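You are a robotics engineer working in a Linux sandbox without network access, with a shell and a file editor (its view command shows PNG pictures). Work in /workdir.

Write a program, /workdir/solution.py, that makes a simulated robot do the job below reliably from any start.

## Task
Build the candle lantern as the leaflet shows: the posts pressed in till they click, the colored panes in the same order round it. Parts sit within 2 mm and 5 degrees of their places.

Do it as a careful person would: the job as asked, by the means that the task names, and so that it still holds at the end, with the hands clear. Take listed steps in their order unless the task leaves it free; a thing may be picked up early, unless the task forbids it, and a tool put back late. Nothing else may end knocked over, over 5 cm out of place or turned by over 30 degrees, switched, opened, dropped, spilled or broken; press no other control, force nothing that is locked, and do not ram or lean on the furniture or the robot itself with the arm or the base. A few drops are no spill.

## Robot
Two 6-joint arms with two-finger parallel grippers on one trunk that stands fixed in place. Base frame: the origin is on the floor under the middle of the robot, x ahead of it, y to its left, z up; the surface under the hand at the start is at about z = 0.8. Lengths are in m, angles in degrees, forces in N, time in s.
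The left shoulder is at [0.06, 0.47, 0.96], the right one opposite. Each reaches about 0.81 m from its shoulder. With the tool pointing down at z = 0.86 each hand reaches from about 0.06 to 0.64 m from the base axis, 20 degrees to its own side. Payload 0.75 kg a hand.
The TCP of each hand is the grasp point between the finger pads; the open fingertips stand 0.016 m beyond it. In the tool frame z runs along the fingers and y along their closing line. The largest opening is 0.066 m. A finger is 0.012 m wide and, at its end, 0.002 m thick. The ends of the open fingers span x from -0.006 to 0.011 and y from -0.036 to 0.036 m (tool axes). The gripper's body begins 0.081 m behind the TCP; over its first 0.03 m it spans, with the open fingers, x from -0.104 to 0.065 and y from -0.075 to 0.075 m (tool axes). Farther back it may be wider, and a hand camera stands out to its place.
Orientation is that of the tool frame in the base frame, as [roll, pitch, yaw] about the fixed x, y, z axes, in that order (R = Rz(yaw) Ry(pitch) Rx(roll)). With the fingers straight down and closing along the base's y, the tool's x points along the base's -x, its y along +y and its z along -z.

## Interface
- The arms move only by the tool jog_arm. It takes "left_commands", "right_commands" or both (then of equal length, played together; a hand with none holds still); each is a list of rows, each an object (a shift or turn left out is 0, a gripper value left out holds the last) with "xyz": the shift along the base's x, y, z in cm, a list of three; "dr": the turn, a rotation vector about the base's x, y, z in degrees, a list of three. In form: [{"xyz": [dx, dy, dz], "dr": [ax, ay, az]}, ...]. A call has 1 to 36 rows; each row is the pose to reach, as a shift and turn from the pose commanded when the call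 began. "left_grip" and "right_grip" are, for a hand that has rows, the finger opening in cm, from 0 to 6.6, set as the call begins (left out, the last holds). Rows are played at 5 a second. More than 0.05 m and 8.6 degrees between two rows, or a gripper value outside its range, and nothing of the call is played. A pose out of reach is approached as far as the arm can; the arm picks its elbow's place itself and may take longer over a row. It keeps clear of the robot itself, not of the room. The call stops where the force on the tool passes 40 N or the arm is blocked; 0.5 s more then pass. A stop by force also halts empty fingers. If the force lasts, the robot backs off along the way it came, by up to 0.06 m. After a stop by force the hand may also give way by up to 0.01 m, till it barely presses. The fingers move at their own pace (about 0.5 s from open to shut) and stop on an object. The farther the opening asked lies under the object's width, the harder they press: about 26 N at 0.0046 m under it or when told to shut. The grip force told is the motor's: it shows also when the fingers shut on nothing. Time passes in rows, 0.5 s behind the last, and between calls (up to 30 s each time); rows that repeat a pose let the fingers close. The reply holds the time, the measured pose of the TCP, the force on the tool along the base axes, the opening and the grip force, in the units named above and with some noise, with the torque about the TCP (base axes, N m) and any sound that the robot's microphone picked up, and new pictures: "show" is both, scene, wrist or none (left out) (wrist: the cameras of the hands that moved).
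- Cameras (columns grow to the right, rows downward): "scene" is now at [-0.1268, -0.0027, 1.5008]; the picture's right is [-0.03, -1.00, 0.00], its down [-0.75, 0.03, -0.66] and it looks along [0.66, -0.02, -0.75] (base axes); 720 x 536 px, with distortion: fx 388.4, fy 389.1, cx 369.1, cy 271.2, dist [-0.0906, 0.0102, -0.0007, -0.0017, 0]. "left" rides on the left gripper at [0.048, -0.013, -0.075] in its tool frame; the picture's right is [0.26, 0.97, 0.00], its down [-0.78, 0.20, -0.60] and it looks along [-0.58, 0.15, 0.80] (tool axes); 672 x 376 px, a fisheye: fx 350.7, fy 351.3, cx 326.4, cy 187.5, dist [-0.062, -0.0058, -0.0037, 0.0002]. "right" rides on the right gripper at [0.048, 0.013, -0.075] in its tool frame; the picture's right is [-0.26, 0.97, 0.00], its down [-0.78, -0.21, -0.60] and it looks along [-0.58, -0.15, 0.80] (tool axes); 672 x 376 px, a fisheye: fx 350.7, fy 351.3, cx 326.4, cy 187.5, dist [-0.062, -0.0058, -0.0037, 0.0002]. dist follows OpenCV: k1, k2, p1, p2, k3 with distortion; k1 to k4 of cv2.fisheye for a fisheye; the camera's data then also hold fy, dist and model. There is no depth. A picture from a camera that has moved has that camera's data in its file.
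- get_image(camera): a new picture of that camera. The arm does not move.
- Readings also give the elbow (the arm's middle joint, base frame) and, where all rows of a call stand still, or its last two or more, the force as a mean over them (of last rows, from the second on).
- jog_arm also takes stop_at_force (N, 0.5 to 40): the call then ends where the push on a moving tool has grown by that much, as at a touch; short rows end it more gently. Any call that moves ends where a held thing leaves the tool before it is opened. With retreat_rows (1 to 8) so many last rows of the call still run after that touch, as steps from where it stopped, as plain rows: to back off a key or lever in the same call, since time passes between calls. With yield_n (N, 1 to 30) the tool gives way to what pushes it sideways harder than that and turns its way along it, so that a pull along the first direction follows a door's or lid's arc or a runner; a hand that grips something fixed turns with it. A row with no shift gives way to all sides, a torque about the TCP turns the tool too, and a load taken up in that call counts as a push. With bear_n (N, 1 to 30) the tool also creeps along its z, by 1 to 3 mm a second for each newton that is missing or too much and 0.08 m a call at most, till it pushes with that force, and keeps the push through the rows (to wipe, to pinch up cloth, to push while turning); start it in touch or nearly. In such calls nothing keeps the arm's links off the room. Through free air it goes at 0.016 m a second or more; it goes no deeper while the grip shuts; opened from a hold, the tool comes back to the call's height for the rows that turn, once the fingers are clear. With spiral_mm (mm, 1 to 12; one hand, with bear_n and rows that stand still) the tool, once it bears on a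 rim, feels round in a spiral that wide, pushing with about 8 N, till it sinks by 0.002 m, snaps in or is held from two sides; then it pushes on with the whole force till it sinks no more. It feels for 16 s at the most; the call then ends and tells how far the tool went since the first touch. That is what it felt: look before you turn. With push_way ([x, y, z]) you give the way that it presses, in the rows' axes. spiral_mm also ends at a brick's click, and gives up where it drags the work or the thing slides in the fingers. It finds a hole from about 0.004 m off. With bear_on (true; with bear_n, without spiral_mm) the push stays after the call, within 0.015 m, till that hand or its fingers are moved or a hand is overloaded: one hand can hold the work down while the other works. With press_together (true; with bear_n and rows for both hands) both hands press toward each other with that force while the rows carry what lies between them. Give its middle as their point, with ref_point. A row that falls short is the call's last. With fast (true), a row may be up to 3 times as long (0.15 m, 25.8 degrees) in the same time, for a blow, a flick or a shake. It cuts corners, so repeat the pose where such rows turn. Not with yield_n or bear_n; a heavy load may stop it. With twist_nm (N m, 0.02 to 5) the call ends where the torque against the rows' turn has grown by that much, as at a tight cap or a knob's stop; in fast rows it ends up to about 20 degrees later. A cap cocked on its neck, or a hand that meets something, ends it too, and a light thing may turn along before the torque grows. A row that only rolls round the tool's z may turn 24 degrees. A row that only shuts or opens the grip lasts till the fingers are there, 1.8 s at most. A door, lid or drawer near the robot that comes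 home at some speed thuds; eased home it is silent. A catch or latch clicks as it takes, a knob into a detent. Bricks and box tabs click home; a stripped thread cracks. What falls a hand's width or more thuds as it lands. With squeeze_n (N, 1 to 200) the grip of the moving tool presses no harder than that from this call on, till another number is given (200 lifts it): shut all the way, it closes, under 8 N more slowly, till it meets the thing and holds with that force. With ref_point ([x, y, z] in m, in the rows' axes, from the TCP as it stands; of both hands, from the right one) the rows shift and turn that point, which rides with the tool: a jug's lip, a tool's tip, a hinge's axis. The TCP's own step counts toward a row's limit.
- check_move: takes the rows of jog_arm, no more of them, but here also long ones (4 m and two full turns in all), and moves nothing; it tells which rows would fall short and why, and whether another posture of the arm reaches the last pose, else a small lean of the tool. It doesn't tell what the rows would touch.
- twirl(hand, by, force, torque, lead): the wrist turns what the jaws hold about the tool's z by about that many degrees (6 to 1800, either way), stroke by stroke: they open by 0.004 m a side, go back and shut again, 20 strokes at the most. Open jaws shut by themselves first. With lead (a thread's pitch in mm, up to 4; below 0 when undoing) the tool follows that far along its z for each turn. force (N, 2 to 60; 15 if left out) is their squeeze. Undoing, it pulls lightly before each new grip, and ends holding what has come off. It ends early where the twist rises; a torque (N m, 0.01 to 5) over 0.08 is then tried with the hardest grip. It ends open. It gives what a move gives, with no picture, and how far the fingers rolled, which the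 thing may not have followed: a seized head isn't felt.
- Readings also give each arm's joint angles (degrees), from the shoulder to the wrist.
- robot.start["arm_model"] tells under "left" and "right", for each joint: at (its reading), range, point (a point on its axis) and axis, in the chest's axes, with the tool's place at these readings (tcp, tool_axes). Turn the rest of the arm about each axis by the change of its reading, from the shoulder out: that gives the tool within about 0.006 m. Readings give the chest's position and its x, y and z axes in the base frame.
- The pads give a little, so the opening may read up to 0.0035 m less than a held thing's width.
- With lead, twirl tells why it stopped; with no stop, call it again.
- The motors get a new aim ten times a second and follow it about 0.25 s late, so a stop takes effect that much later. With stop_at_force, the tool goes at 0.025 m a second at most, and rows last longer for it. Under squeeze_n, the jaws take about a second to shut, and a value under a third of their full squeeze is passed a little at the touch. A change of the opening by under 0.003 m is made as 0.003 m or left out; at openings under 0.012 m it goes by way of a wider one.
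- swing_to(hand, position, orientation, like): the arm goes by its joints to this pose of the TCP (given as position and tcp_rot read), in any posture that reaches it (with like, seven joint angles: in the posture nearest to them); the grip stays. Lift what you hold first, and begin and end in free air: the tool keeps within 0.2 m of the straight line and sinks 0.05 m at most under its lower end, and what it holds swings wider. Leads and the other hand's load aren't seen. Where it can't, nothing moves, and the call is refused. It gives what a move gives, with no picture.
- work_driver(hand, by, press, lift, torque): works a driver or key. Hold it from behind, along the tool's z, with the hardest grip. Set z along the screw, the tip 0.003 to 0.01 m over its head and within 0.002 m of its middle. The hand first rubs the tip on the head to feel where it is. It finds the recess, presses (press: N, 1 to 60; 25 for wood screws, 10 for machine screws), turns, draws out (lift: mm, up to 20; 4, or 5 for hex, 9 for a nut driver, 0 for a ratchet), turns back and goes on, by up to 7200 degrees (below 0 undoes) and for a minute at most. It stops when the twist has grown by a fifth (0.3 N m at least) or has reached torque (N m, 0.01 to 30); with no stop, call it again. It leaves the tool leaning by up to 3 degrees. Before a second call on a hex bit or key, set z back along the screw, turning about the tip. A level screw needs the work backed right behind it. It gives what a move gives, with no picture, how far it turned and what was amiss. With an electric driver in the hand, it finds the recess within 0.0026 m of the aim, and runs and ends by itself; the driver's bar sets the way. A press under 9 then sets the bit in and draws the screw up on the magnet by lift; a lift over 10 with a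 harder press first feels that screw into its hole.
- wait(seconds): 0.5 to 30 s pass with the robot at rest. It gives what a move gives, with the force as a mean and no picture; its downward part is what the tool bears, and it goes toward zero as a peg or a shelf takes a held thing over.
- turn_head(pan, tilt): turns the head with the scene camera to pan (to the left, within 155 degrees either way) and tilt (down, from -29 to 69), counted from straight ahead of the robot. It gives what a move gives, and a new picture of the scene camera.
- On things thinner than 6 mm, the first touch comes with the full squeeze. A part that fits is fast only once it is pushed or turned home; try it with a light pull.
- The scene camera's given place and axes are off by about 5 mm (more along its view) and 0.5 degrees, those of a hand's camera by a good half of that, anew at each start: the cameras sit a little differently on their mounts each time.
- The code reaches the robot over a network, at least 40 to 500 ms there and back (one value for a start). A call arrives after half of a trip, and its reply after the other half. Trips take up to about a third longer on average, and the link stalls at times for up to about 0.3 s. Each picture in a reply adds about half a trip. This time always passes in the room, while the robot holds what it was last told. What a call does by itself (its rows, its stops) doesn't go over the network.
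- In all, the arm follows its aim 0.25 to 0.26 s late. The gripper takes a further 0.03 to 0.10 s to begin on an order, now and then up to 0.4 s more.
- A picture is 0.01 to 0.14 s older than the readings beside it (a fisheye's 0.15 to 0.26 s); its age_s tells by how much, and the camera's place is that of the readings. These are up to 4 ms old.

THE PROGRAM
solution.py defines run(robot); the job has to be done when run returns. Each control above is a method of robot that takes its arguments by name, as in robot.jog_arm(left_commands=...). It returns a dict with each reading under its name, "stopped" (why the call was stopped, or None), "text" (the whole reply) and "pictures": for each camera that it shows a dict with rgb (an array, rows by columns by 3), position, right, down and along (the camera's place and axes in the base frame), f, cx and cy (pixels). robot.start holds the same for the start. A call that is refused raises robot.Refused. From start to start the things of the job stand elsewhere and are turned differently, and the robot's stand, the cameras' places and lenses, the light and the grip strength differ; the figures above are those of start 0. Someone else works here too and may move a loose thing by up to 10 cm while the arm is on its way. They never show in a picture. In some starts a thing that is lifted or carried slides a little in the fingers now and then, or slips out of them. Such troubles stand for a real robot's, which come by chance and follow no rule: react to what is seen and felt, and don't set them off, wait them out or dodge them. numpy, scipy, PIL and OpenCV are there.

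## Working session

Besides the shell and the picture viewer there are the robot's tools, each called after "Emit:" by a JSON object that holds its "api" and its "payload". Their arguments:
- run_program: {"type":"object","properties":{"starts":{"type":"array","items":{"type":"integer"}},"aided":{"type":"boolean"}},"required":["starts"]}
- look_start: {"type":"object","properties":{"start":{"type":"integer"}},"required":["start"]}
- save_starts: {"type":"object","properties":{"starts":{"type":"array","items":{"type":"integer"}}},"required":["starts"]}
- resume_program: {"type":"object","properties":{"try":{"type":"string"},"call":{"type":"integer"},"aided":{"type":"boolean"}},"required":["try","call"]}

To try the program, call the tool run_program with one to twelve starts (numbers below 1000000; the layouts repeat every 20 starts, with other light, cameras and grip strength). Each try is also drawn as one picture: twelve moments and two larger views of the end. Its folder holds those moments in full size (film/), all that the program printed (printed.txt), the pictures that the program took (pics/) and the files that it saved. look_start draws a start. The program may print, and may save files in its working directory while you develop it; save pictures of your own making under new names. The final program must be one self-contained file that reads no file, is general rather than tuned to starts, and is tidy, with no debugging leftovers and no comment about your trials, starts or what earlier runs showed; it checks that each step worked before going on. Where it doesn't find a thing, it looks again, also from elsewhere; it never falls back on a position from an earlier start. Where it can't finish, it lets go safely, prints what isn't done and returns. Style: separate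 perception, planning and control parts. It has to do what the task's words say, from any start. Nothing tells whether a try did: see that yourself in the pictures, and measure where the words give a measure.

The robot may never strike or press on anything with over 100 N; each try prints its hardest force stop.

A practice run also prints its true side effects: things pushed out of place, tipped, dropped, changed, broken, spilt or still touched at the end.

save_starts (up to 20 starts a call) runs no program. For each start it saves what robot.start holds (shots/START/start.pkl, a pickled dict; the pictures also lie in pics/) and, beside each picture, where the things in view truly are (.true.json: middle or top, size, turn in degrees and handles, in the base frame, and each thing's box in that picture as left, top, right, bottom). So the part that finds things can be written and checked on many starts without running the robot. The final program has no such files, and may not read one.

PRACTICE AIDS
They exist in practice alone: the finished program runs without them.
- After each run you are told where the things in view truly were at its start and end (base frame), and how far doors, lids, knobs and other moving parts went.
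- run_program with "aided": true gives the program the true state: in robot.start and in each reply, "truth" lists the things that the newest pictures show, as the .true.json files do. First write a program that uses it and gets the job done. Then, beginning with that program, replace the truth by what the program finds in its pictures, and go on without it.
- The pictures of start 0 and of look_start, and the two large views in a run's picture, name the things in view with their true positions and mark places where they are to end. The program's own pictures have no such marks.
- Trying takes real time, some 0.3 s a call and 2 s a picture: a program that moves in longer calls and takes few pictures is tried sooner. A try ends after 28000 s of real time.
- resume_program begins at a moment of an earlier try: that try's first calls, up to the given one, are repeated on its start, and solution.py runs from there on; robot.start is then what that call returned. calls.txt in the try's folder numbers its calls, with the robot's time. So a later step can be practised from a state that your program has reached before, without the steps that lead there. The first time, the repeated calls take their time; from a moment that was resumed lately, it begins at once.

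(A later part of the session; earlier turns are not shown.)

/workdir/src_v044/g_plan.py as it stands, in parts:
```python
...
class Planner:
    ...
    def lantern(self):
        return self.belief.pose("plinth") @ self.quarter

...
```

View /workdir/runs/048_start146/film.png

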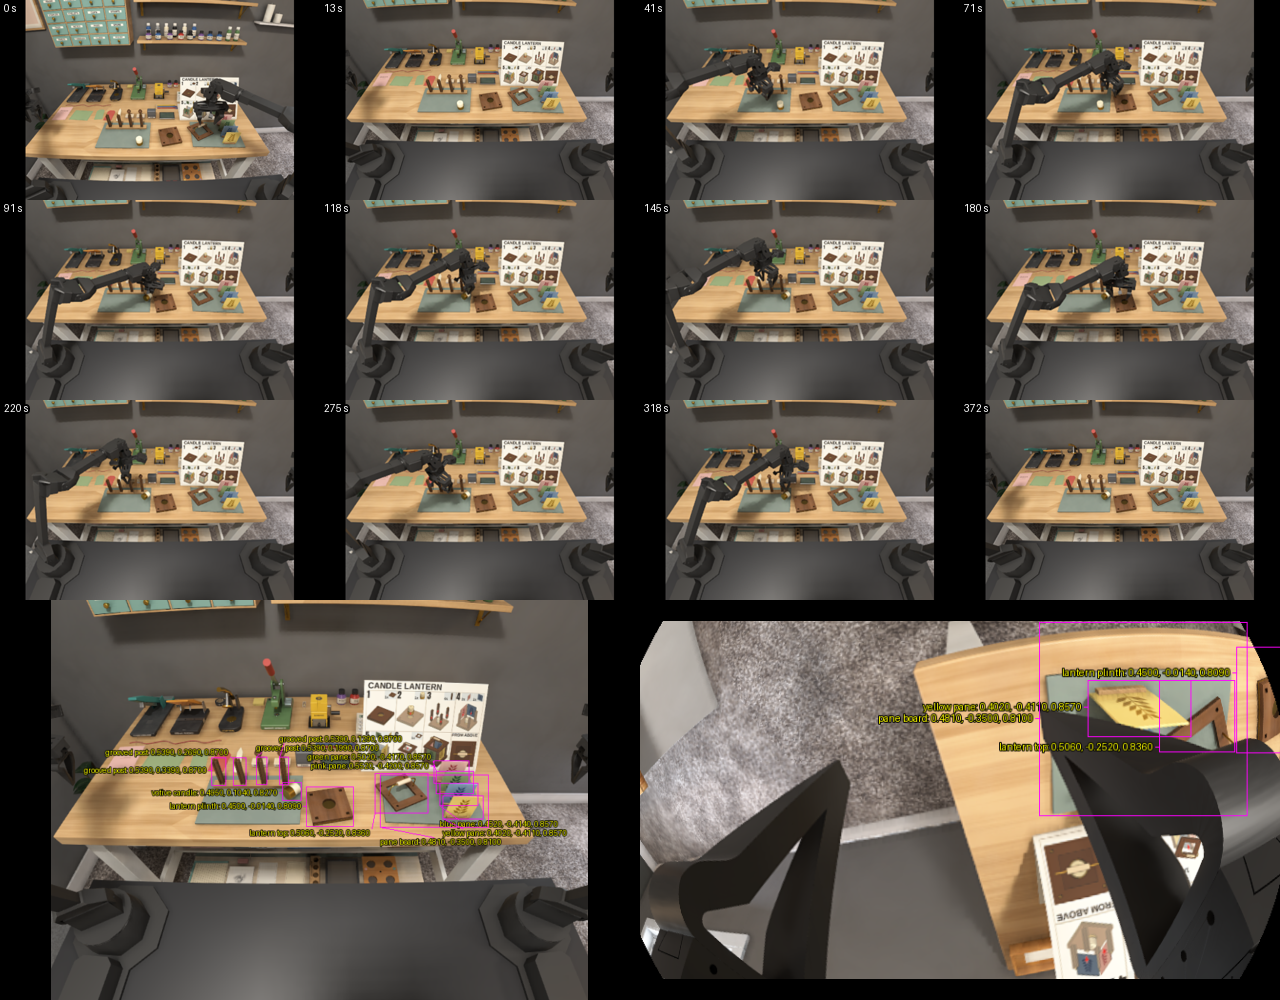

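```bash
cd /workdir
ls runs/048_start146/pics | grep png | tr '\n' ' '; cat dev/y4.py dev/y4c.py dev/lib.py; cat dev/mock.py
```

```text
000_left.png 000_right.png 000_scene.png 007_scene.png 010_left.png 013_left.png 015_left.png 018_left.png 021_left.png 023_left.png 036_left.png 039_left.png 041_left.png 046_left.png 054_scene.png 057_left.png 059_left.png 062_left.png 064_left.png 067_left.png 069_left.png 072_left.png 077_scene.png 080_left.png 082_left.png 084_left.png 087_left.png 089_left.png 091_left.png 094_left.png 099_scene.png 102_left.png 104_left.png 106_left.png 109_left.png 111_left.png 113_left.png 116_left.png 118_left.png 123_scene.png 125_left.png 128_left.png 130_left.png 132_left.png 134_left.png 137_left.png 139_left.png 141_left.png def experiment(robot):
    """lets each listed part fall once, early on its way, to practise the recovery"""
    b = Builder(robot)
    class Enough(Exception): pass
    real_do = b.do
    def do(step):
        if STEPS.index(step) >= LAST: raise Enough
        real_do(step)
    b.do = do
    real, dropped, rnd = b.carry, set(), np.random.default_rng(int(robot.start['left_position'][0] * 1e4))
    def carry(step, seat):
        if any(d in step.name for d in DROP) and step.name not in dropped:
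            dropped.add(step.name); arm = b.arms[step.hand]
            rim = apply(b.belief.pose("plinth") @ seat, Z * (step.kind.foot + step.kind.depth))
            goal = b.planner.within_reach(step.hand, b.tool_for(step, seat, step.kind.depth + max(.022, b.planner.lantern_top() + .02 - rim[2])), rim)
            route = b.planner.route(step.hand, goal, arm.opening)[0]
            here = arm.tool[:3, 3]; far = rnd.uniform(.005, .06)
            k = next((i for i, p in enumerate(route) if np.linalg.norm((p[:3, 3] - here)[:2]) > far), len(route) - 2)
            arm.move(*route[:k + 1], raised(route[k], RAISE * (step.name == 'candle')))
            wob = arm.tool @ turn(unit(rnd.normal(size=3) * (1, 1, 0)) * WOBBLE * DEG)
            if np.isfinite(arm.linkage.strain(wob)): arm.move(wob)
            arm.grip(min(.066, arm.opening + .025)); arm.grip(0)
            note('DROPPED', step.name, fmt(arm.tool))
            raise Mishap('practice drop')
        return real(step, seat)
    b.carry = carry
    try: b.build()
    except Enough: pass
    except Exception:
        import traceback; print(traceback.format_exc())
    print('END', b.rig.reply['time_s'], 'left', [s.name for s in b.steps if STEPS.index(s) < LAST], b.doubts)
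LAST, DROP, WOBBLE, RAISE = 2, ('candle', 'first'), 30, .02
import glob,pickle,json,sys,time
from scipy.optimize import least_squares
exec(''.join(open(f).read() for f in sorted(glob.glob('/workdir/src/[a-y]_*.py'))))
np.set_printoptions(linewidth=200,suppress=True,precision=2)
def rtool(r,h): return posed(Rotation.from_euler('xyz',r[h+'_tcp_rot'],degrees=True).as_matrix(),r[h+'_position'])
def drawpts(pic,sets,scale=2,gamma=0.7):
    im=cv2.resize((255*(np.clip(pic.rgb[:,:,::-1],0,255)/255.)**gamma).astype(np.uint8),None,fx=scale,fy=scale,interpolation=cv2.INTER_CUBIC)
    for uv,col in sets:
        for u in np.asarray(uv).reshape(-1,2):
            if np.all(np.abs(u)<5000): cv2.circle(im,tuple(np.round(((u+0.5)*scale-0.5)*16).astype(int)),14,col,-1,cv2.LINE_AA,4)
    return im
def sheet(path,ims,cols):
    H=max(i.shape[0] for i in ims);W=max(i.shape[1] for i in ims);M=np.zeros((-(-len(ims)//cols)*H,cols*W,3),np.uint8)
    for k,im in enumerate(ims): r,c=divmod(k,cols); M[r*H:r*H+im.shape[0],c*W:c*W+im.shape[1]]=im
    cv2.imwrite(path,M)
def label(im,t,y=14): cv2.putText(im,t,(4,y),0,0.5,(0,0,255),1); return im
def commands(L,h):
    """per call: (index, list of commanded joints per row, reply)"""
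    K=Linkage(h); aim=rtool(L[0][2],h); out=[]
    for i,(n,k,r) in enumerate(L):
        if n=='swing_to' and k['hand']==h: aim=posed(Rotation.from_euler('xyz',k['orientation'],degrees=True).as_matrix(),k['position']); out.append((i,np.array([K.solve(aim)]),r)) if 'like' in k else 0
        if h+'_commands' in k:
            P=[posed(turn(np.array(c['dr'])*DEG)@aim,aim[:3,3]+np.array(c['xyz'])/100) for c in k[h+'_commands']]; aim=P[-1]
            if r['stopped']: aim=rtool(r,h)
            out.append((i,np.array([K.solve(p) for p in P]),r))
    return out
class _R: pass
def armof(h):
    a=Arm.__new__(Arm); a.linkage=Linkage(h); return a
SHAPES=lambda n: MAT if n in MATS else kind_of(n).shape
def loadpic(path):
    d=json.load(open(path[:-4]+'.json')); d['rgb']=cv2.imread(path)[:,:,::-1]; return d
def lookdata(run,n):
    """belief before look n, the picture, hand, names"""
    hand,names,before=pickle.load(open(f'{run}/bel_{n:03d}.pkl','rb')); mean,cov,blocks,bodies,joints,openings,mounts=pickle.loads(before)
    B=Belief(mounts); B.mean,B.covariance,B.blocks,B.joints,B.openings=mean,cov,blocks,joints,openings
    for k,b in bodies.items(): B.bodies[k]=Body(SHAPES(k),b[0],b[1],Belief.GRIP_SLACK if b[1] in HANDS else None if b[1] else Belief.TABLE_SLACK,b[3])
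    L=pickle.load(open(run+'/log.pkl','rb')); k=sum(1 for x in L[:n+1] if x[0]=='get_image' and x[1]['camera']==hand)
    return B,Picture(loadpic(sorted(glob.glob(f'{run}/pics/*_{hand}.png'))[k])),hand,names
def zoom(pic,sets,centre,half,size=600,flip=True):
    s=size/(2*half); x,y=centre
    M=np.array([[s,0,-(x-half)*s+(s-1)/2*0],[0,s,-(y-half)*s]]); im=cv2.warpAffine((255*(pic.rgb[:,:,::-1]/255.)**.7).astype(np.uint8),M,(size,size),flags=cv2.INTER_CUBIC)
    for uv,col in sets:
        for u in np.asarray(uv).reshape(-1,2):
            if np.all(np.abs(u)<3000): cv2.circle(im,tuple(np.round((M@[*u,1])*16).astype(int).tolist()),18,col,-1,cv2.LINE_AA,4)
    return im[::-1,::-1].copy() if flip else im
import sys,os,pickle,json
os.makedirs('/workdir/tmp/mock',exist_ok=True); os.chdir('/workdir/tmp/mock')
exec(open('/workdir/solution.py').read())
CL=gripper_cloud(.066)
class Mock:
    class Refused(Exception): pass
    def __init__(s,n):
        s.start=pickle.load(open(f'/workdir/shots/{n}/start.pkl','rb')); s.start['truth']=json.load(open(f'/workdir/shots/{n}/pics/000_scene.true.json'))['things']
        s.aim={h:read_pose(s.start,h) for h in HANDS}; s.w={h:.066 for h in HANDS}; s.t=0; s.q={h:Linkage(h).solve(s.aim[h]) for h in HANDS}; s.pics=0
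    def reply(s):
        r={'time_s':s.t,'stopped':None,'heard':'snap','truth':[]}
        for h in HANDS:
            T=Linkage(h).tool(s.q[h]); r[h+'_position']=T[:3,3]; r[h+'_tcp_rot']=Rotation.from_matrix(T[:3,:3]).as_euler('xyz',degrees=True); r[h+'_width']=max(s.w[h],.036 if s.w[h]==0 else 0); r[h+'_contact_force']=[0,0,0]
        return r
    def settle(s,h):
        a=Arm.__new__(Arm); a.linkage=Linkage(h); c=a.linkage.solve(s.aim[h]); c=2*c-a.resting(c)
        if np.any(c<Linkage.LOW-3*DEG) or np.any(c>Linkage.HIGH+3*DEG): print('LIMIT',h,c/DEG)
        s.q[h]=s.q[h]+.05*(c-s.q[h]); s.q[h]=np.clip(s.q[h],c-Arm.BAND,c+Arm.BAND)
    def swing_to(s,hand,position,orientation):
        s.aim[hand]=posed(Rotation.from_euler('xyz',orientation,degrees=True).as_matrix(),position); s.settle(hand); s.t+=1; return s.reply()
    def turn_head(s,pan,tilt): return {**s.reply(),'pictures':s.start['pictures']}
    def jog_arm(s,**k):
        for h in HANDS:
            if h+'_commands' in k:
                a=s.aim[h]; assert 1<=len(k[h+'_commands'])<=36
                for c in k[h+'_commands']:
                    n=posed(turn(np.array(c['dr'])*DEG)@a,a[:3,3]+np.array(c['xyz'])/100); d,g=gap_between(s.aim[h],n); assert d<.05 and g<8.6*DEG; s.aim[h]=n; s.settle(h); s.t+=.2; s.gap=min(getattr(s,'gap',1),GRIPPER.distance(apply(inverse(s.aim[OTHER[h]])@n,CL)))
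                if h+'_grip' in k: s.w[h]=k[h+'_grip']/100
        s.t+=.7; return s.reply()
def picture(self,camera): self.robot.r.t+=1; self.robot.r.pics+=1
Rig.picture=picture; Belief.observe=lambda s,h,p,names:{n:Sighting(100,1) for n in names}; Belief.recognise=lambda *a: False; Belief.tell_ends=Belief.follow_slide=lambda *a: True
Builder.feels_held=lambda s,step: True
for n in map(int,sys.argv[1:]):
    if os.path.exists('out.txt'): os.remove('out.txt')
    m=Mock(n); t0=time.process_time(); run(m); o=open('out.txt').read(); builtins.print(n,'cpu %.0f'%(time.process_time()-t0),'pics',m.pics,'handgap %.0f'%(m.gap/MM),'limits',o.count('LIMIT'),o[o.find('Traceback'):] if 'Traceback' in o else o.splitlines()[-1])
```

```bash
cd /workdir && wc -l src/* && ls dev
```

```text
   380 src/a_geometry.py
    80 src/b_picture.py
   391 src/c_belief.py
   195 src/d_survey.py
   505 src/g_plan.py
   239 src/m_arm.py
   528 src/p_job.py
  2318 total
an2.py
an3.py
an4.py
an5.py
an6.py
an7.py
an8.py
an9.py
c1.py
c2.py
crop.py
dbg.py
e1.py
e2.py
e3.py
e4.py
e5.py
e6.py
ed.py
ends.py
explib.py
f1.py
f2.py
f3.py
fg.py
fg2.py
final.py
grid.py
ja.py
k1.py
k2.py
k3.py
k4.py
kin0.py
kin1.py
lay.py
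lg.py
lib.py
m1.py
m2.py
m3.py
m4.py
mid.py
mk.sh
mock.py
mock2.py
mont.py
mt.py
p1.py
p2.py
p3.py
plot.py
reach.py
s1.py
s2.py
s3.py
s4.py
s5.py
short.py
slides.py
slip.py
slip2.py
slip3.py
sm.py
st1.py
tm.py
tr.py
truth.py
v0.py
x1.py
x2.py
x3.py
x4.py
x5.py
x6.py
y1.py
y2.py
y3.py
y4.py
y4c.py
y5.py
y6.py
y7.py
```

```bash
cd /workdir && cat src/p_job.py
```

```text
# ======================================================================================
# The job: each step is done, checked, and tried again where it went wrong
# ======================================================================================

class Builder:
    """Does the leaflet's steps with the rig, as the planner advises, and checks each of them."""

    PARKS = {"left": posed(DOWN, (0.3, 0.6, 1.08)), "right": posed(DOWN, (0.3, -0.6, 1.08))}
    GAZES = ((0, 50), (14, 42), (-14, 58))
    HEAD_ERROR, RACK_ERROR = spread(9, 0, 0, 0), spread(5, 0, 0, 0)
    IN_HAND = np.array([1 * MM, 0.5 * MM, 1 * MM, 1.5 * DEG, 2 * DEG, 1.5 * DEG])
    DIPS = np.array([(0, 0), (0, 0), (-1, 0), (0, 0), (0, 1), (0, -1), (1, 0), (-1, 1), (-1, -1),
                     (-2, 0), (-2, 2), (-2, -2), (-3, 0), (0, 2), (0, -2), (2, 0)])
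    TRIES = 5

    def __init__(self, robot):
        self.rig = Rig(robot)
        self.belief, self.arms = self.rig.belief, self.rig.arms
        self.planner = Planner(self.belief)
        self.steps, self.doubts = list(STEPS), []
        self.surveys, self.guesses, self.oriented, self.origins = [], {}, set(), {}

    # Getting about

    def make_room(self, hand):
        """Parks the other hand, unless that is at work."""
        if not self.belief.children(OTHER[hand]):
            self.park(OTHER[hand])

    def travel(self, hand, goal, opening=None):
        """Goes to a tool pose over whatever is in the way."""
        self.make_room(hand)
        arm = self.arms[hand]
        opening = None if self.belief.children(hand) else opening
        arm.move(*self.planner.route(hand, goal, max(arm.opening, opening or 0))[0], grip=opening)

    def park(self, hand):
        arm = self.arms[hand]
        if gap_between(arm.tool, self.PARKS[hand])[0] > 0.06:
            arm.move(*self.planner.route(hand, self.PARKS[hand], arm.opening)[0])

    def let_go(self, hand, kind):
        """Opens the fingers and draws them back along their length."""
        arm = self.arms[hand]
        arm.grip(kind.loose)
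        for back, opening in ((35 * MM, None), (40 * MM, 60 * MM)):
            drawn_back = self.planner.within_reach(hand, arm.tool @ shift(z=-back), arm.tool[:3, 3])
            arm.move(drawn_back, stride=14 * MM, grip=opening)
        if arm.adrift:
            arm.anchor()

    # Finding things

    def locate(self, survey):
        """By name, the guesses of a survey at the mats, the lantern and the loose parts."""
        if not survey.mats:
            return {}
        bodies = self.belief.bodies
        found = {name: [Guess(mat, Survey.MAT_ERROR)] for name, mat in zip(MATS, survey.mats)}
        fixed = [(name, bodies[name].shape, bodies[name].pose) for name in self.planner.seated()]
        found["plinth"] = survey.find_lantern(fixed, yaw_of(self.belief.pose("plinth")) if "plinth" in bodies else 0.0)
        for step in reversed(self.steps):
            if not self.holds(step):
                sought = bool(self.surveys) and step is self.steps[0]
                found[step.name] = survey.find(step.name, step.kind.shape, thorough=sought)
        found = {name: guesses for name, guesses in found.items() if guesses}
        posts = [name for name in reversed(found) if name.endswith("post") and not found[name][0].rough]
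        found.update(zip(posts, sorted((found[name] for name in posts), key=lambda guesses: guesses[0].pose[1, 3])))
        return found

    def survey(self):
        """Starts afresh with all that stands on the table, as the head's camera sees it."""
        step, sights = self.steps[0], []
        for pan, tilt in self.GAZES:
            survey = Survey(self.rig.head_picture(pan, tilt), *self.surveys[:1])
            found = self.locate(survey)
            note('survey', {name: [fmt(guess.pose) for guess in guesses] for name, guesses in found.items()})
            if "plinth" in found:
                sights.append((step.name in found, survey, found))
                if step.name in found or self.holds(step):
                    break
        if not sights:
            raise Mishap("the plinth cannot be found")
        _, survey, self.guesses = max(sights, key=lambda sight: sight[0])
        self.surveys.append(survey)
        for name in self.belief.children(None):
            del self.belief.bodies[name]
        for name, guesses in self.guesses.items():
            self.belief.place(name, MAT if name in MATS else kind_of(name).shape, *guesses[0])
        self.belief.doubt_together(self.guesses, self.HEAD_ERROR)
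        for kind in Survey.RACKS:
            self.belief.doubt_together([name for name in self.guesses if name.endswith(kind)], self.RACK_ERROR)
        self.oriented.clear()

    def suppose(self, name, guess):
        """Believes a guess of the survey, put right by as much as the mats have been since."""
        error = np.mean([self.belief.pose(mat) - self.belief.bodies[mat].pose for mat in MATS], axis=0)[:3, 3]
        deviations = np.hypot(guess.deviations, self.RACK_ERROR)
        self.belief.place(name, kind_of(name).shape, shift(*error) @ guess.pose, deviations)

    def stations(self, hand, target):
        """Takes a free hand's camera to one side of the target after another."""
        self.make_room(hand)
        tried = []
        for tool in self.planner.viewpoints(hand, target):
            if (len(tried) < 4 and all(gap_between(tool, other)[1] > 35 * DEG for other in tried)
                    and self.planner.route(hand, tool, 66 * MM)[1] > 10 * MM):
                tried.append(tool)
                self.travel(hand, tool, 66 * MM)
                note('view', hand, 'cam', (self.belief.pose((hand, 'mount'))[:3, 3] - target).round(3), 'tilt %.0f' % (lean_of(tool @ DOWN) / DEG))
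                yield self.arms[hand]

    def glances(self, hand, target, *names):
        """Sightings of the named parts from one side after another."""
        return (arm.look(*names) for arm in self.stations(hand, target))

    def inspect(self, hand, name, views=1, company=(), target=None):
        """Looks at a part till it has been seen so many times."""
        for seen in self.glances(hand, self.belief.middle(name) if target is None else target, name, *company):
            views -= bool(seen[name])
            if views == 0:
                return
        raise Mishap(f"the {name} is not where it was")

    def verify(self, step):
        """Tells whether a loose part is clearly seen from two sides, in any posture, about where it is believed."""
        belief, name, clear, sure = self.belief, step.name, 0, False
        for count, arm in enumerate(self.stations(step.hand, belief.middle(name))):
            picture = self.rig.picture(arm.hand)
            postures = [self.surveys[-1].resting(belief.middle(name), posture) for posture in step.kind.postures]
            if belief.recognise(arm.hand, picture, name, postures):
                note('recognised', fmt(belief.pose(name)))
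                clear, sure = 0, False
            if belief.observe(arm.hand, picture, [name, *self.planner.neighbours(name)])[name].clear:
                clear += 1
                sure |= belief.tell_ends(arm.hand, picture, name) or lean_of(belief.pose(name)) < 60 * DEG
            if clear >= 2 and sure:
                note('inspected', clear, fmt(self.belief.pose(step.name)))
                return True
            if (clear, count) == (0, 2):
                break
        return False

    def seek(self, step):
        """Goes through the survey's guesses at a part till one holds."""
        for guess in self.guesses.get(step.name, ()):
            if step.name not in self.belief.bodies:
                self.suppose(step.name, guess)
            if not guess.rough or self.verify(step):
                return
            del self.belief.bodies[step.name]
        raise Mishap(f"the {step.name} cannot be found")

    def orient(self, hand):
        """Ties a hand's sense of place to the lantern and the mats."""
        if hand not in self.oriented:
            self.inspect(hand, "plinth", 2, MATS)
            self.oriented.add(hand)

    # Taking hold

    def reach_for(self, hand, name, hold, company, opening):
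        """Puts the open fingers round a part, guided by the hand's camera, which follows the first of the company."""
        arm = self.arms[hand]

        def tool(back, aside=0.0):
            pose = self.belief.pose(name) @ hold
            return self.planner.within_reach(hand, pose @ shift(aside, 0, -back), pose[:3, 3])

        self.travel(hand, tool(85 * MM, 15 * MM), max(opening, 50 * MM))
        if not arm.look(*company)[company[0]]:
            raise Mishap(f"the {name} is not where it was")
        arm.move(tool(45 * MM), grip=opening)
        if arm.look(*company)[company[0]].missing:
            raise Mishap(f"the {name} has been moved")
        arm.move(tool(0), stride=12 * MM)
        note('reach', name, fmt(inverse(hold) @ self.belief.relative(hand, name)))
        if gap_between(arm.tool, tool(0))[0] > 15 * MM:
            arm.move(tool(45 * MM), stride=12 * MM)
            raise Mishap(f"something is in the way to the {name}")

    def take(self, step, kind, hold):
        """Grips a part, lifts it free and checks that it has come along."""
        arm, name = self.arms[step.hand], step.name
        note('hold', name, fmt(hold @ DOWN), 'tilt %.0f' % (lean_of(hold @ DOWN) / DEG))
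        self.reach_for(step.hand, name, hold, [name] + self.planner.neighbours(name), kind.opening)
        arm.grip(0)
        status(arm, 'gripped')
        self.origins[name] = self.belief.pose(name)
        self.rig.sounds.clear()
        gripped = arm.tool @ self.planner.as_gripped(step.hand, name, hold)
        self.belief.place(name, kind.shape, gripped, self.IN_HAND, step.hand)
        arm.move(raised(arm.tool, kind.lift), stride=6 * MM)
        self.check_held(step)
        note('held', fmt(hold @ self.belief.relative(name, step.hand)))

    def holds(self, step):
        return step.name in self.belief.children(step.hand)

    def feels_held(self, step):
        return step.kind.width / 3 < self.arms[step.hand].opening < step.kind.width + 6 * MM

    def check_held(self, step, *others, seen_already=False):
        """Makes sure that the part is between the fingers, and finds how it sits there."""
        arm, name = self.arms[step.hand], step.name
        if not self.feels_held(step):
            raise Mishap(f"the {name} is not in the hand")
        if arm.look(name, *others)[name].missing and not seen_already:
            self.check_slide(step, step.hand)

    def check_slide(self, step, *hands):
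        """Finds with these hands' cameras, in turn, how far the held part has slid between the pads."""
        pictures = {hand: (hand, self.rig.picture(hand)) for hand in dict.fromkeys(hands)}
        if not (self.feels_held(step) and self.belief.follow_slide(step.name, [pictures[hand] for hand in hands])):
            raise Mishap(f"the {step.name} is not seen in the hand")

    def set_down(self, step, rest):
        """Puts the held part down in this pose, feeling to both sides for a slot if it stops short, and lets go."""
        arm = self.arms[step.hand]

        def tool(height, aside=0.0):
            return raised(rest, height) @ shift(y=aside) @ self.belief.relative(step.hand, step.name)

        self.travel(step.hand, tool(step.kind.lift + step.kind.slide))
        arm.look(step.name, *MATS)
        for aside in np.array([0, 1.5, -1.5, 3, -3]) * MM:
            arm.move(tool(step.kind.lift, aside), stride=8 * MM)
            arm.move(tool(-2 * MM, aside), stride=3 * MM, may_stop=True, stop_at_force=15)
            status(arm, 'set down'); note(fmt(inverse(rest) @ self.belief.pose(step.name)))
            if (self.belief.pose(step.name) - rest)[2, 3] < 7 * MM:
                break
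        self.belief.place(step.name, step.kind.shape, rest, spread(4, 1, 1, 4))
        self.let_go(step.hand, step.kind)

    def set_right(self, step):
        """Sets a part that lies or is held badly down so that it can be taken better."""
        rests = self.planner.rests(step)
        if not self.holds(step):
            hold = self.planner.choose_rescue(step, rests)
            if hold is None:
                raise Mishap(f"the {step.name} is out of reach")
            self.take(step, step.kind.fallen(), hold)
        rest = self.planner.choose_rest(step, rests)
        note('rest', None if rest is None else fmt(rest))
        self.set_down(step, self.origins[step.name] if rest is None else rest)
        if not self.verify(step):
            raise Mishap(f"the {step.name} has not stayed as it was set down")

    # Fitting

    def tool_for(self, step, seat, height, offset=(0, 0)):
        """The tool's pose with the held part this far over its seat."""
        return self.belief.pose("plinth") @ seat @ shift(*offset, height) @ self.belief.relative(step.hand, step.name)

    def foot(self, step):
        return apply(self.belief.pose(step.name), Z * step.kind.foot)

    def foot_ends(self, step, seat):
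        """Where the ends of the part's foot are, from their places on the rim."""
        ends = np.array([(-step.kind.half, 0, step.kind.foot), (step.kind.half, 0, step.kind.foot)])
        return apply(inverse(seat) @ self.belief.relative(step.name, "plinth"), ends) - ends - Z * step.kind.depth

    def check_both(self, step):
        """Looks at the lantern and the held part, from the side and from the hand that holds it."""
        side = self.arms[OTHER[step.hand]].look("plinth", step.name)
        if side["plinth"].missing:
            raise Mishap("the lantern has been moved")
        others = [] if step.kind.covers else ["plinth"]
        self.check_held(step, *others, seen_already=bool(side[step.name]))

    def carry(self, step, seat):
        """Brings the held part to just over its seat, and the other hand's camera to where it sees both."""
        kind, hand, watcher = step.kind, step.hand, OTHER[step.hand]
        rim, clear = apply(self.belief.pose("plinth") @ seat, Z * (kind.foot + kind.depth)), 18 * MM + kind.slide

        def over(height):
            return self.planner.within_reach(hand, self.tool_for(step, seat, kind.depth + height), rim + Z * height)

        self.travel(hand, over(max(clear, self.planner.lantern_top() + Planner.ROUTE_GAP - rim[2])))
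        self.inspect(watcher, "plinth", target=np.r_[rim[:2], PLINTH_TOP + 60 * MM])
        self.arms[hand].move(over(clear))
        self.check_slide(step, watcher, hand, watcher)
        if self.planner.choose_seat(step) is None:
            raise Mishap(f"the {step.name} cannot reach its place as it is held")
        self.arms[hand].move(over(18 * MM))
        self.check_both(step)

    def line_up(self, step, seat, descent, offset):
        """Hovers over the rim till the joints that stick are right, and tells whether they are."""
        kind = step.kind
        for _ in range(6):
            descent.aim(self.tool_for(step, seat, kind.depth, offset), self.foot(step))
            descent.hover((9 * MM, 4 * MM, 3 * MM)[min(descent.landings, 2)])
            self.check_both(step)
            descent.learn()
            descent.aim(self.tool_for(step, seat, kind.depth, offset), self.foot(step))
            miss = descent.stuck_miss(self.foot(step), kind.half)
            note('  hover', (self.foot_ends(step, seat) / MM).round(2).tolist(), 'side %.2f' % (miss / MM), 'dq', ((descent.goal - descent.height * descent.way - descent.arm.joints) / DEG).round(2))
            if descent.landings > 2 and np.abs(self.foot_ends(step, seat)[:, :2]).max() > 8 * MM:
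                raise Mishap(f"the {step.name} cannot be brought over its place")
            if descent.landings > 1 and miss < 0.7 * kind.play:
                break
        return miss < 2 * kind.play

    def enter(self, step, seat, descent):
        """Dips the part on its place, and round about it, till it goes in."""
        arm, kind = self.arms[step.hand], step.kind
        for offset in self.planner.dip_offsets(step, seat, self.DIPS):
            if not self.line_up(step, seat, descent, offset):
                continue
            free = arm.force[2]
            descent.sink(descent.height + 7 * MM)
            note('  SINK', offset / MM, (self.foot_ends(step, seat) / MM).round(2).tolist(), 'F', arm.force, 'free', free, 'q', arm.joints / DEG)
            if arm.force[2] - free < 6 and self.foot_ends(step, seat)[:, 2].max() < -3.5 * MM:
                self.check_both(step)
                note('  seen', (self.foot_ends(step, seat) / MM).round(2).tolist())
                ends = self.foot_ends(step, seat)
                if ends[:, 2].max() < -3 * MM and np.abs(ends[:, :2]).max() < kind.play + 1.5 * MM:
                    return
            self.belief.doubt("plinth", spread(0.7, 0, 0, 0.5))
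        raise Mishap(f"the {step.name} does not go in")

    def lower(self, step, seat, descent):
        """Takes the part down as far as the fingers can follow."""
        arm, kind = self.arms[step.hand], step.kind
        height = self.planner.release_height(kind, self.tool_for(step, seat, 0))
        for tries_left in (3, 2, 1, 0):
            ends = self.foot_ends(step, seat)
            way = ends[:, 2].mean() + kind.depth - height
            status(arm, 'lowered'); note((ends / MM).round(2).tolist(), 'release', height)
            if way < 2.5 * MM + kind.glide / 3 and np.abs(ends[:, 1]).max() < 3 * MM:
                return
            if not tries_left:
                raise Mishap(f"the {step.name} sticks on its way down")
            if kind.glide:
                arm.move(self.tool_for(step, seat, height), stride=8 * MM)
            else:
                descent.sink(np.clip(way, 0, 5 * MM))
            self.check_both(step)

    def click(self, arm, point):
        """Presses ever harder at a point till there is a click, or till the fingers slide."""
        heights = []
        for force in range(8, 37, 4):
            if self.rig.heard("snap") or (heights and heights[0] - heights[-1] > 7 * MM):
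                break
            arm.press(point, force)
            heights.append(arm.tool[2, 3])
            status(arm, '  press %d z %.1f' % (force, (heights[-1] - heights[0]) / MM))
        arm.relax()

    def push_home(self, step):
        """Unless it has clicked, presses a post that stands in its socket down with the fingertips."""
        arm, pin = self.arms[step.hand], KINDS["pin"]
        for _ in range(2):
            hold = None if self.rig.heard("snap") else self.planner.choose_push(step)
            if hold is not None:
                note('NO CLICK')
                self.reach_for(step.hand, step.name, hold, ["plinth", step.name], pin.opening)
                arm.grip(pin.width + 2 * MM)
                self.click(arm, apply(self.belief.pose(step.name), Z * 100 * MM))
                self.let_go(step.hand, pin)
        if not self.rig.heard("snap"):
            self.doubts.append(f"the {step.name} stands in its socket but was not heard to click")

    def suppose_seated(self, step, seat):
        self.belief.place(step.name, step.kind.shape, self.belief.pose("plinth") @ seat, spread(1, 1.5, 1, 1), "plinth")

    def sits(self, step, seat, sighting):
        miss = step_of(inverse(seat) @ self.belief.relative(step.name, "plinth"))
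        note('RESULT', step.name, sighting, fmt(nudge(miss)), true_offset(self, step.name, seat))
        return sighting.clear and np.all(np.abs(miss) < spread(2, 2.5, 3, 5))

    def confirm(self, step, seat, *sightings):
        """Tells whether the part, supposed to be seated, is truly seen there; if so, it rides with the lantern."""
        glances = self.glances(step.hand, self.belief.middle(step.name), "plinth", step.name)
        for seen in itertools.chain(sightings, glances):
            if self.sits(step, seat, seen[step.name]):
                break
            self.suppose_seated(step, seat)
        else:
            del self.belief.bodies[step.name]
            return False
        if step.kind.clicks:
            self.push_home(step)
        doubt = spread(0, 0, 0, 0) if step.kind.clicks else spread(0.3, 0.1, 0.1, 0.3)
        self.belief.place(step.name, step.kind.shape, self.belief.pose("plinth") @ seat, doubt, "plinth")
        return True

    def fit(self, step):
        """Puts the held part into its seat, lets go and checks that it sits there."""
        seat = self.planner.choose_seat(step)
        self.carry(step, seat)
        descent = Descent(self.arms[step.hand])
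        self.enter(step, seat, descent)
        self.lower(step, seat, descent)
        if step.kind.clicks:
            self.click(self.arms[step.hand], self.foot(step))
        self.suppose_seated(step, seat)
        self.belief.doubt("plinth", spread(1.5, 0, 0, 1))
        self.let_go(step.hand, step.kind)
        if not self.confirm(step, seat, self.arms[OTHER[step.hand]].look("plinth", step.name)):
            raise Mishap(f"the {step.name} is not in its place")

    # Sliding the lantern

    def stroke(self, hand, name, hold, stands):
        """Takes the lantern by one of its parts and slides it through the stands."""
        arm = self.arms[hand]
        note('stroke', hand, name, fmt(hold @ DOWN), fmt(stands[0]), fmt(stands[-1]))
        self.orient(hand)
        company = ["plinth"] if name in self.belief.pieces("plinth") else ["plinth", name]
        self.reach_for(hand, name, hold, company, kind_of(name).opening)
        arm.grip(0)
        status(arm, 'gripped')
        held = inverse(self.planner.lantern) @ arm.tool

        def stand():
            pose = arm.tool @ inverse(held)
            return level(*pose[:2, 3], stands[-1][2, 3], yaw_of(pose))

        arm.move(*(stands[1:] @ held))
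        status(arm, 'slid'); note(fmt(stand()))
        arm.move(stands[-1] @ inverse(stand()) @ stands[-1] @ held)
        arm.relax()
        status(arm, 'slid more'); note(fmt(stand()))
        self.belief.place("plinth", PLINTH, stand() @ inverse(self.planner.quarter), spread(4, 0.5, 0.2, 4))
        self.let_go(hand, kind_of(name))
        self.inspect(hand, "plinth", 1, MATS)
        note('slid to', fmt(self.planner.lantern), 'goal', fmt(stands[-1]))

    def slide(self, goal, favourite):
        """Slides the lantern to a stand, stroke by stroke, if possible with the favourite hand."""
        for _ in range(4):
            distance, angle = gap_between(self.planner.lantern, goal)
            stroke = self.planner.choose_stroke(goal, favourite) if distance > 12 * MM or angle > 7 * DEG else None
            if stroke is None:
                return
            self.stroke(*stroke)

    # The whole

    def fell_into_place(self, step):
        """Looks whether a part that has left the hand sits in its seat."""
        seat = self.planner.quarter @ step.seat
        self.suppose_seated(step, seat)
        return self.confirm(step, seat)

    def get_ready(self, step):
        """Slides the lantern as the coming steps need and takes the part. Tells whether that is held so as to fit."""
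        if self.holds(step) and step.kind.rescues and self.planner.held_badly(step):
            return False
        for _ in range(3):
            goal = self.planner.better_stand([later for later in self.steps if later.hand == step.hand])
            if goal is None:
                break
            self.slide(goal, step.hand)
        hold = None if self.holds(step) else self.planner.choose_hold(step)
        if hold is not None:
            self.take(step, step.kind, hold)
        return self.holds(step) and self.planner.choose_seat(step) is not None

    def do(self, step, again):
        """One try at a step, from wherever an earlier one may have left the part."""
        if again or step.name not in self.belief.bodies:
            self.start_afresh(step)
        self.orient(OTHER[step.hand] if self.holds(step) else step.hand)
        if not self.holds(step):
            if step.name in self.origins and self.fell_into_place(step):
                return
            self.seek(step)
        for tries_left in (3, 2, 1, 0):
            if self.get_ready(step):
                return self.fit(step)
            if not (tries_left and (self.holds(step) or step.kind.rescues)):
                raise Mishap(f"the {step.name} is out of reach")
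            self.set_right(step)

    def start_afresh(self, step):
        """Frees the hands from whatever they touch, keeps a part that is still held, and looks round."""
        if step.name in self.planner.seated() or self.holds(step) and not self.feels_held(step):
            del self.belief.bodies[step.name]
        for hand, arm in self.arms.items():
            if not self.belief.children(hand) and arm.opening < 54 * MM:
                arm.grip(arm.opening + 12 * MM, may_stop=True)
        for hand in (OTHER[step.hand], step.hand):
            self.park(hand)
            self.arms[hand].anchor()
        self.survey()

    def clear_up(self, step):
        """Puts back what is still held and takes both hands away."""
        if self.holds(step) and self.feels_held(step):
            self.attempt("putting a part back", self.set_down, step, self.origins[step.name])
        for hand in (OTHER[step.hand], step.hand):
            self.attempt(f"taking the {hand} hand away", self.park, hand)

    @staticmethod
    def attempt(doing, action, *arguments):
        """Tells whether an action went through. A fit or a search that breaks down counts as a mishap, too."""
        try:
            action(*arguments)
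        except (Mishap, ValueError, cv2.error) as mishap:
            print(f"While {doing}: {mishap}.")
            return False
        return True

    def build(self):
        """Does the steps in their order, and leaves the hands empty and clear."""
        step, failures = self.steps[0], 0
        while self.steps and failures < self.TRIES:
            step, self.planner.blur = self.steps[0], failures
            note('=====', step.name)
            if self.attempt(f"fitting the {step.name}", self.do, step, failures > 0):
                self.steps.pop(0)
                failures = 0
            else:
                failures += 1
        self.clear_up(step)


def run(robot):
    builder = Builder(robot)
    builder.build()
    left = builder.doubts + [f"the {step.name} is not fitted" for step in builder.steps]
    print(f"Not done: {'; '.join(left)}." if left else "The lantern is built.")
```

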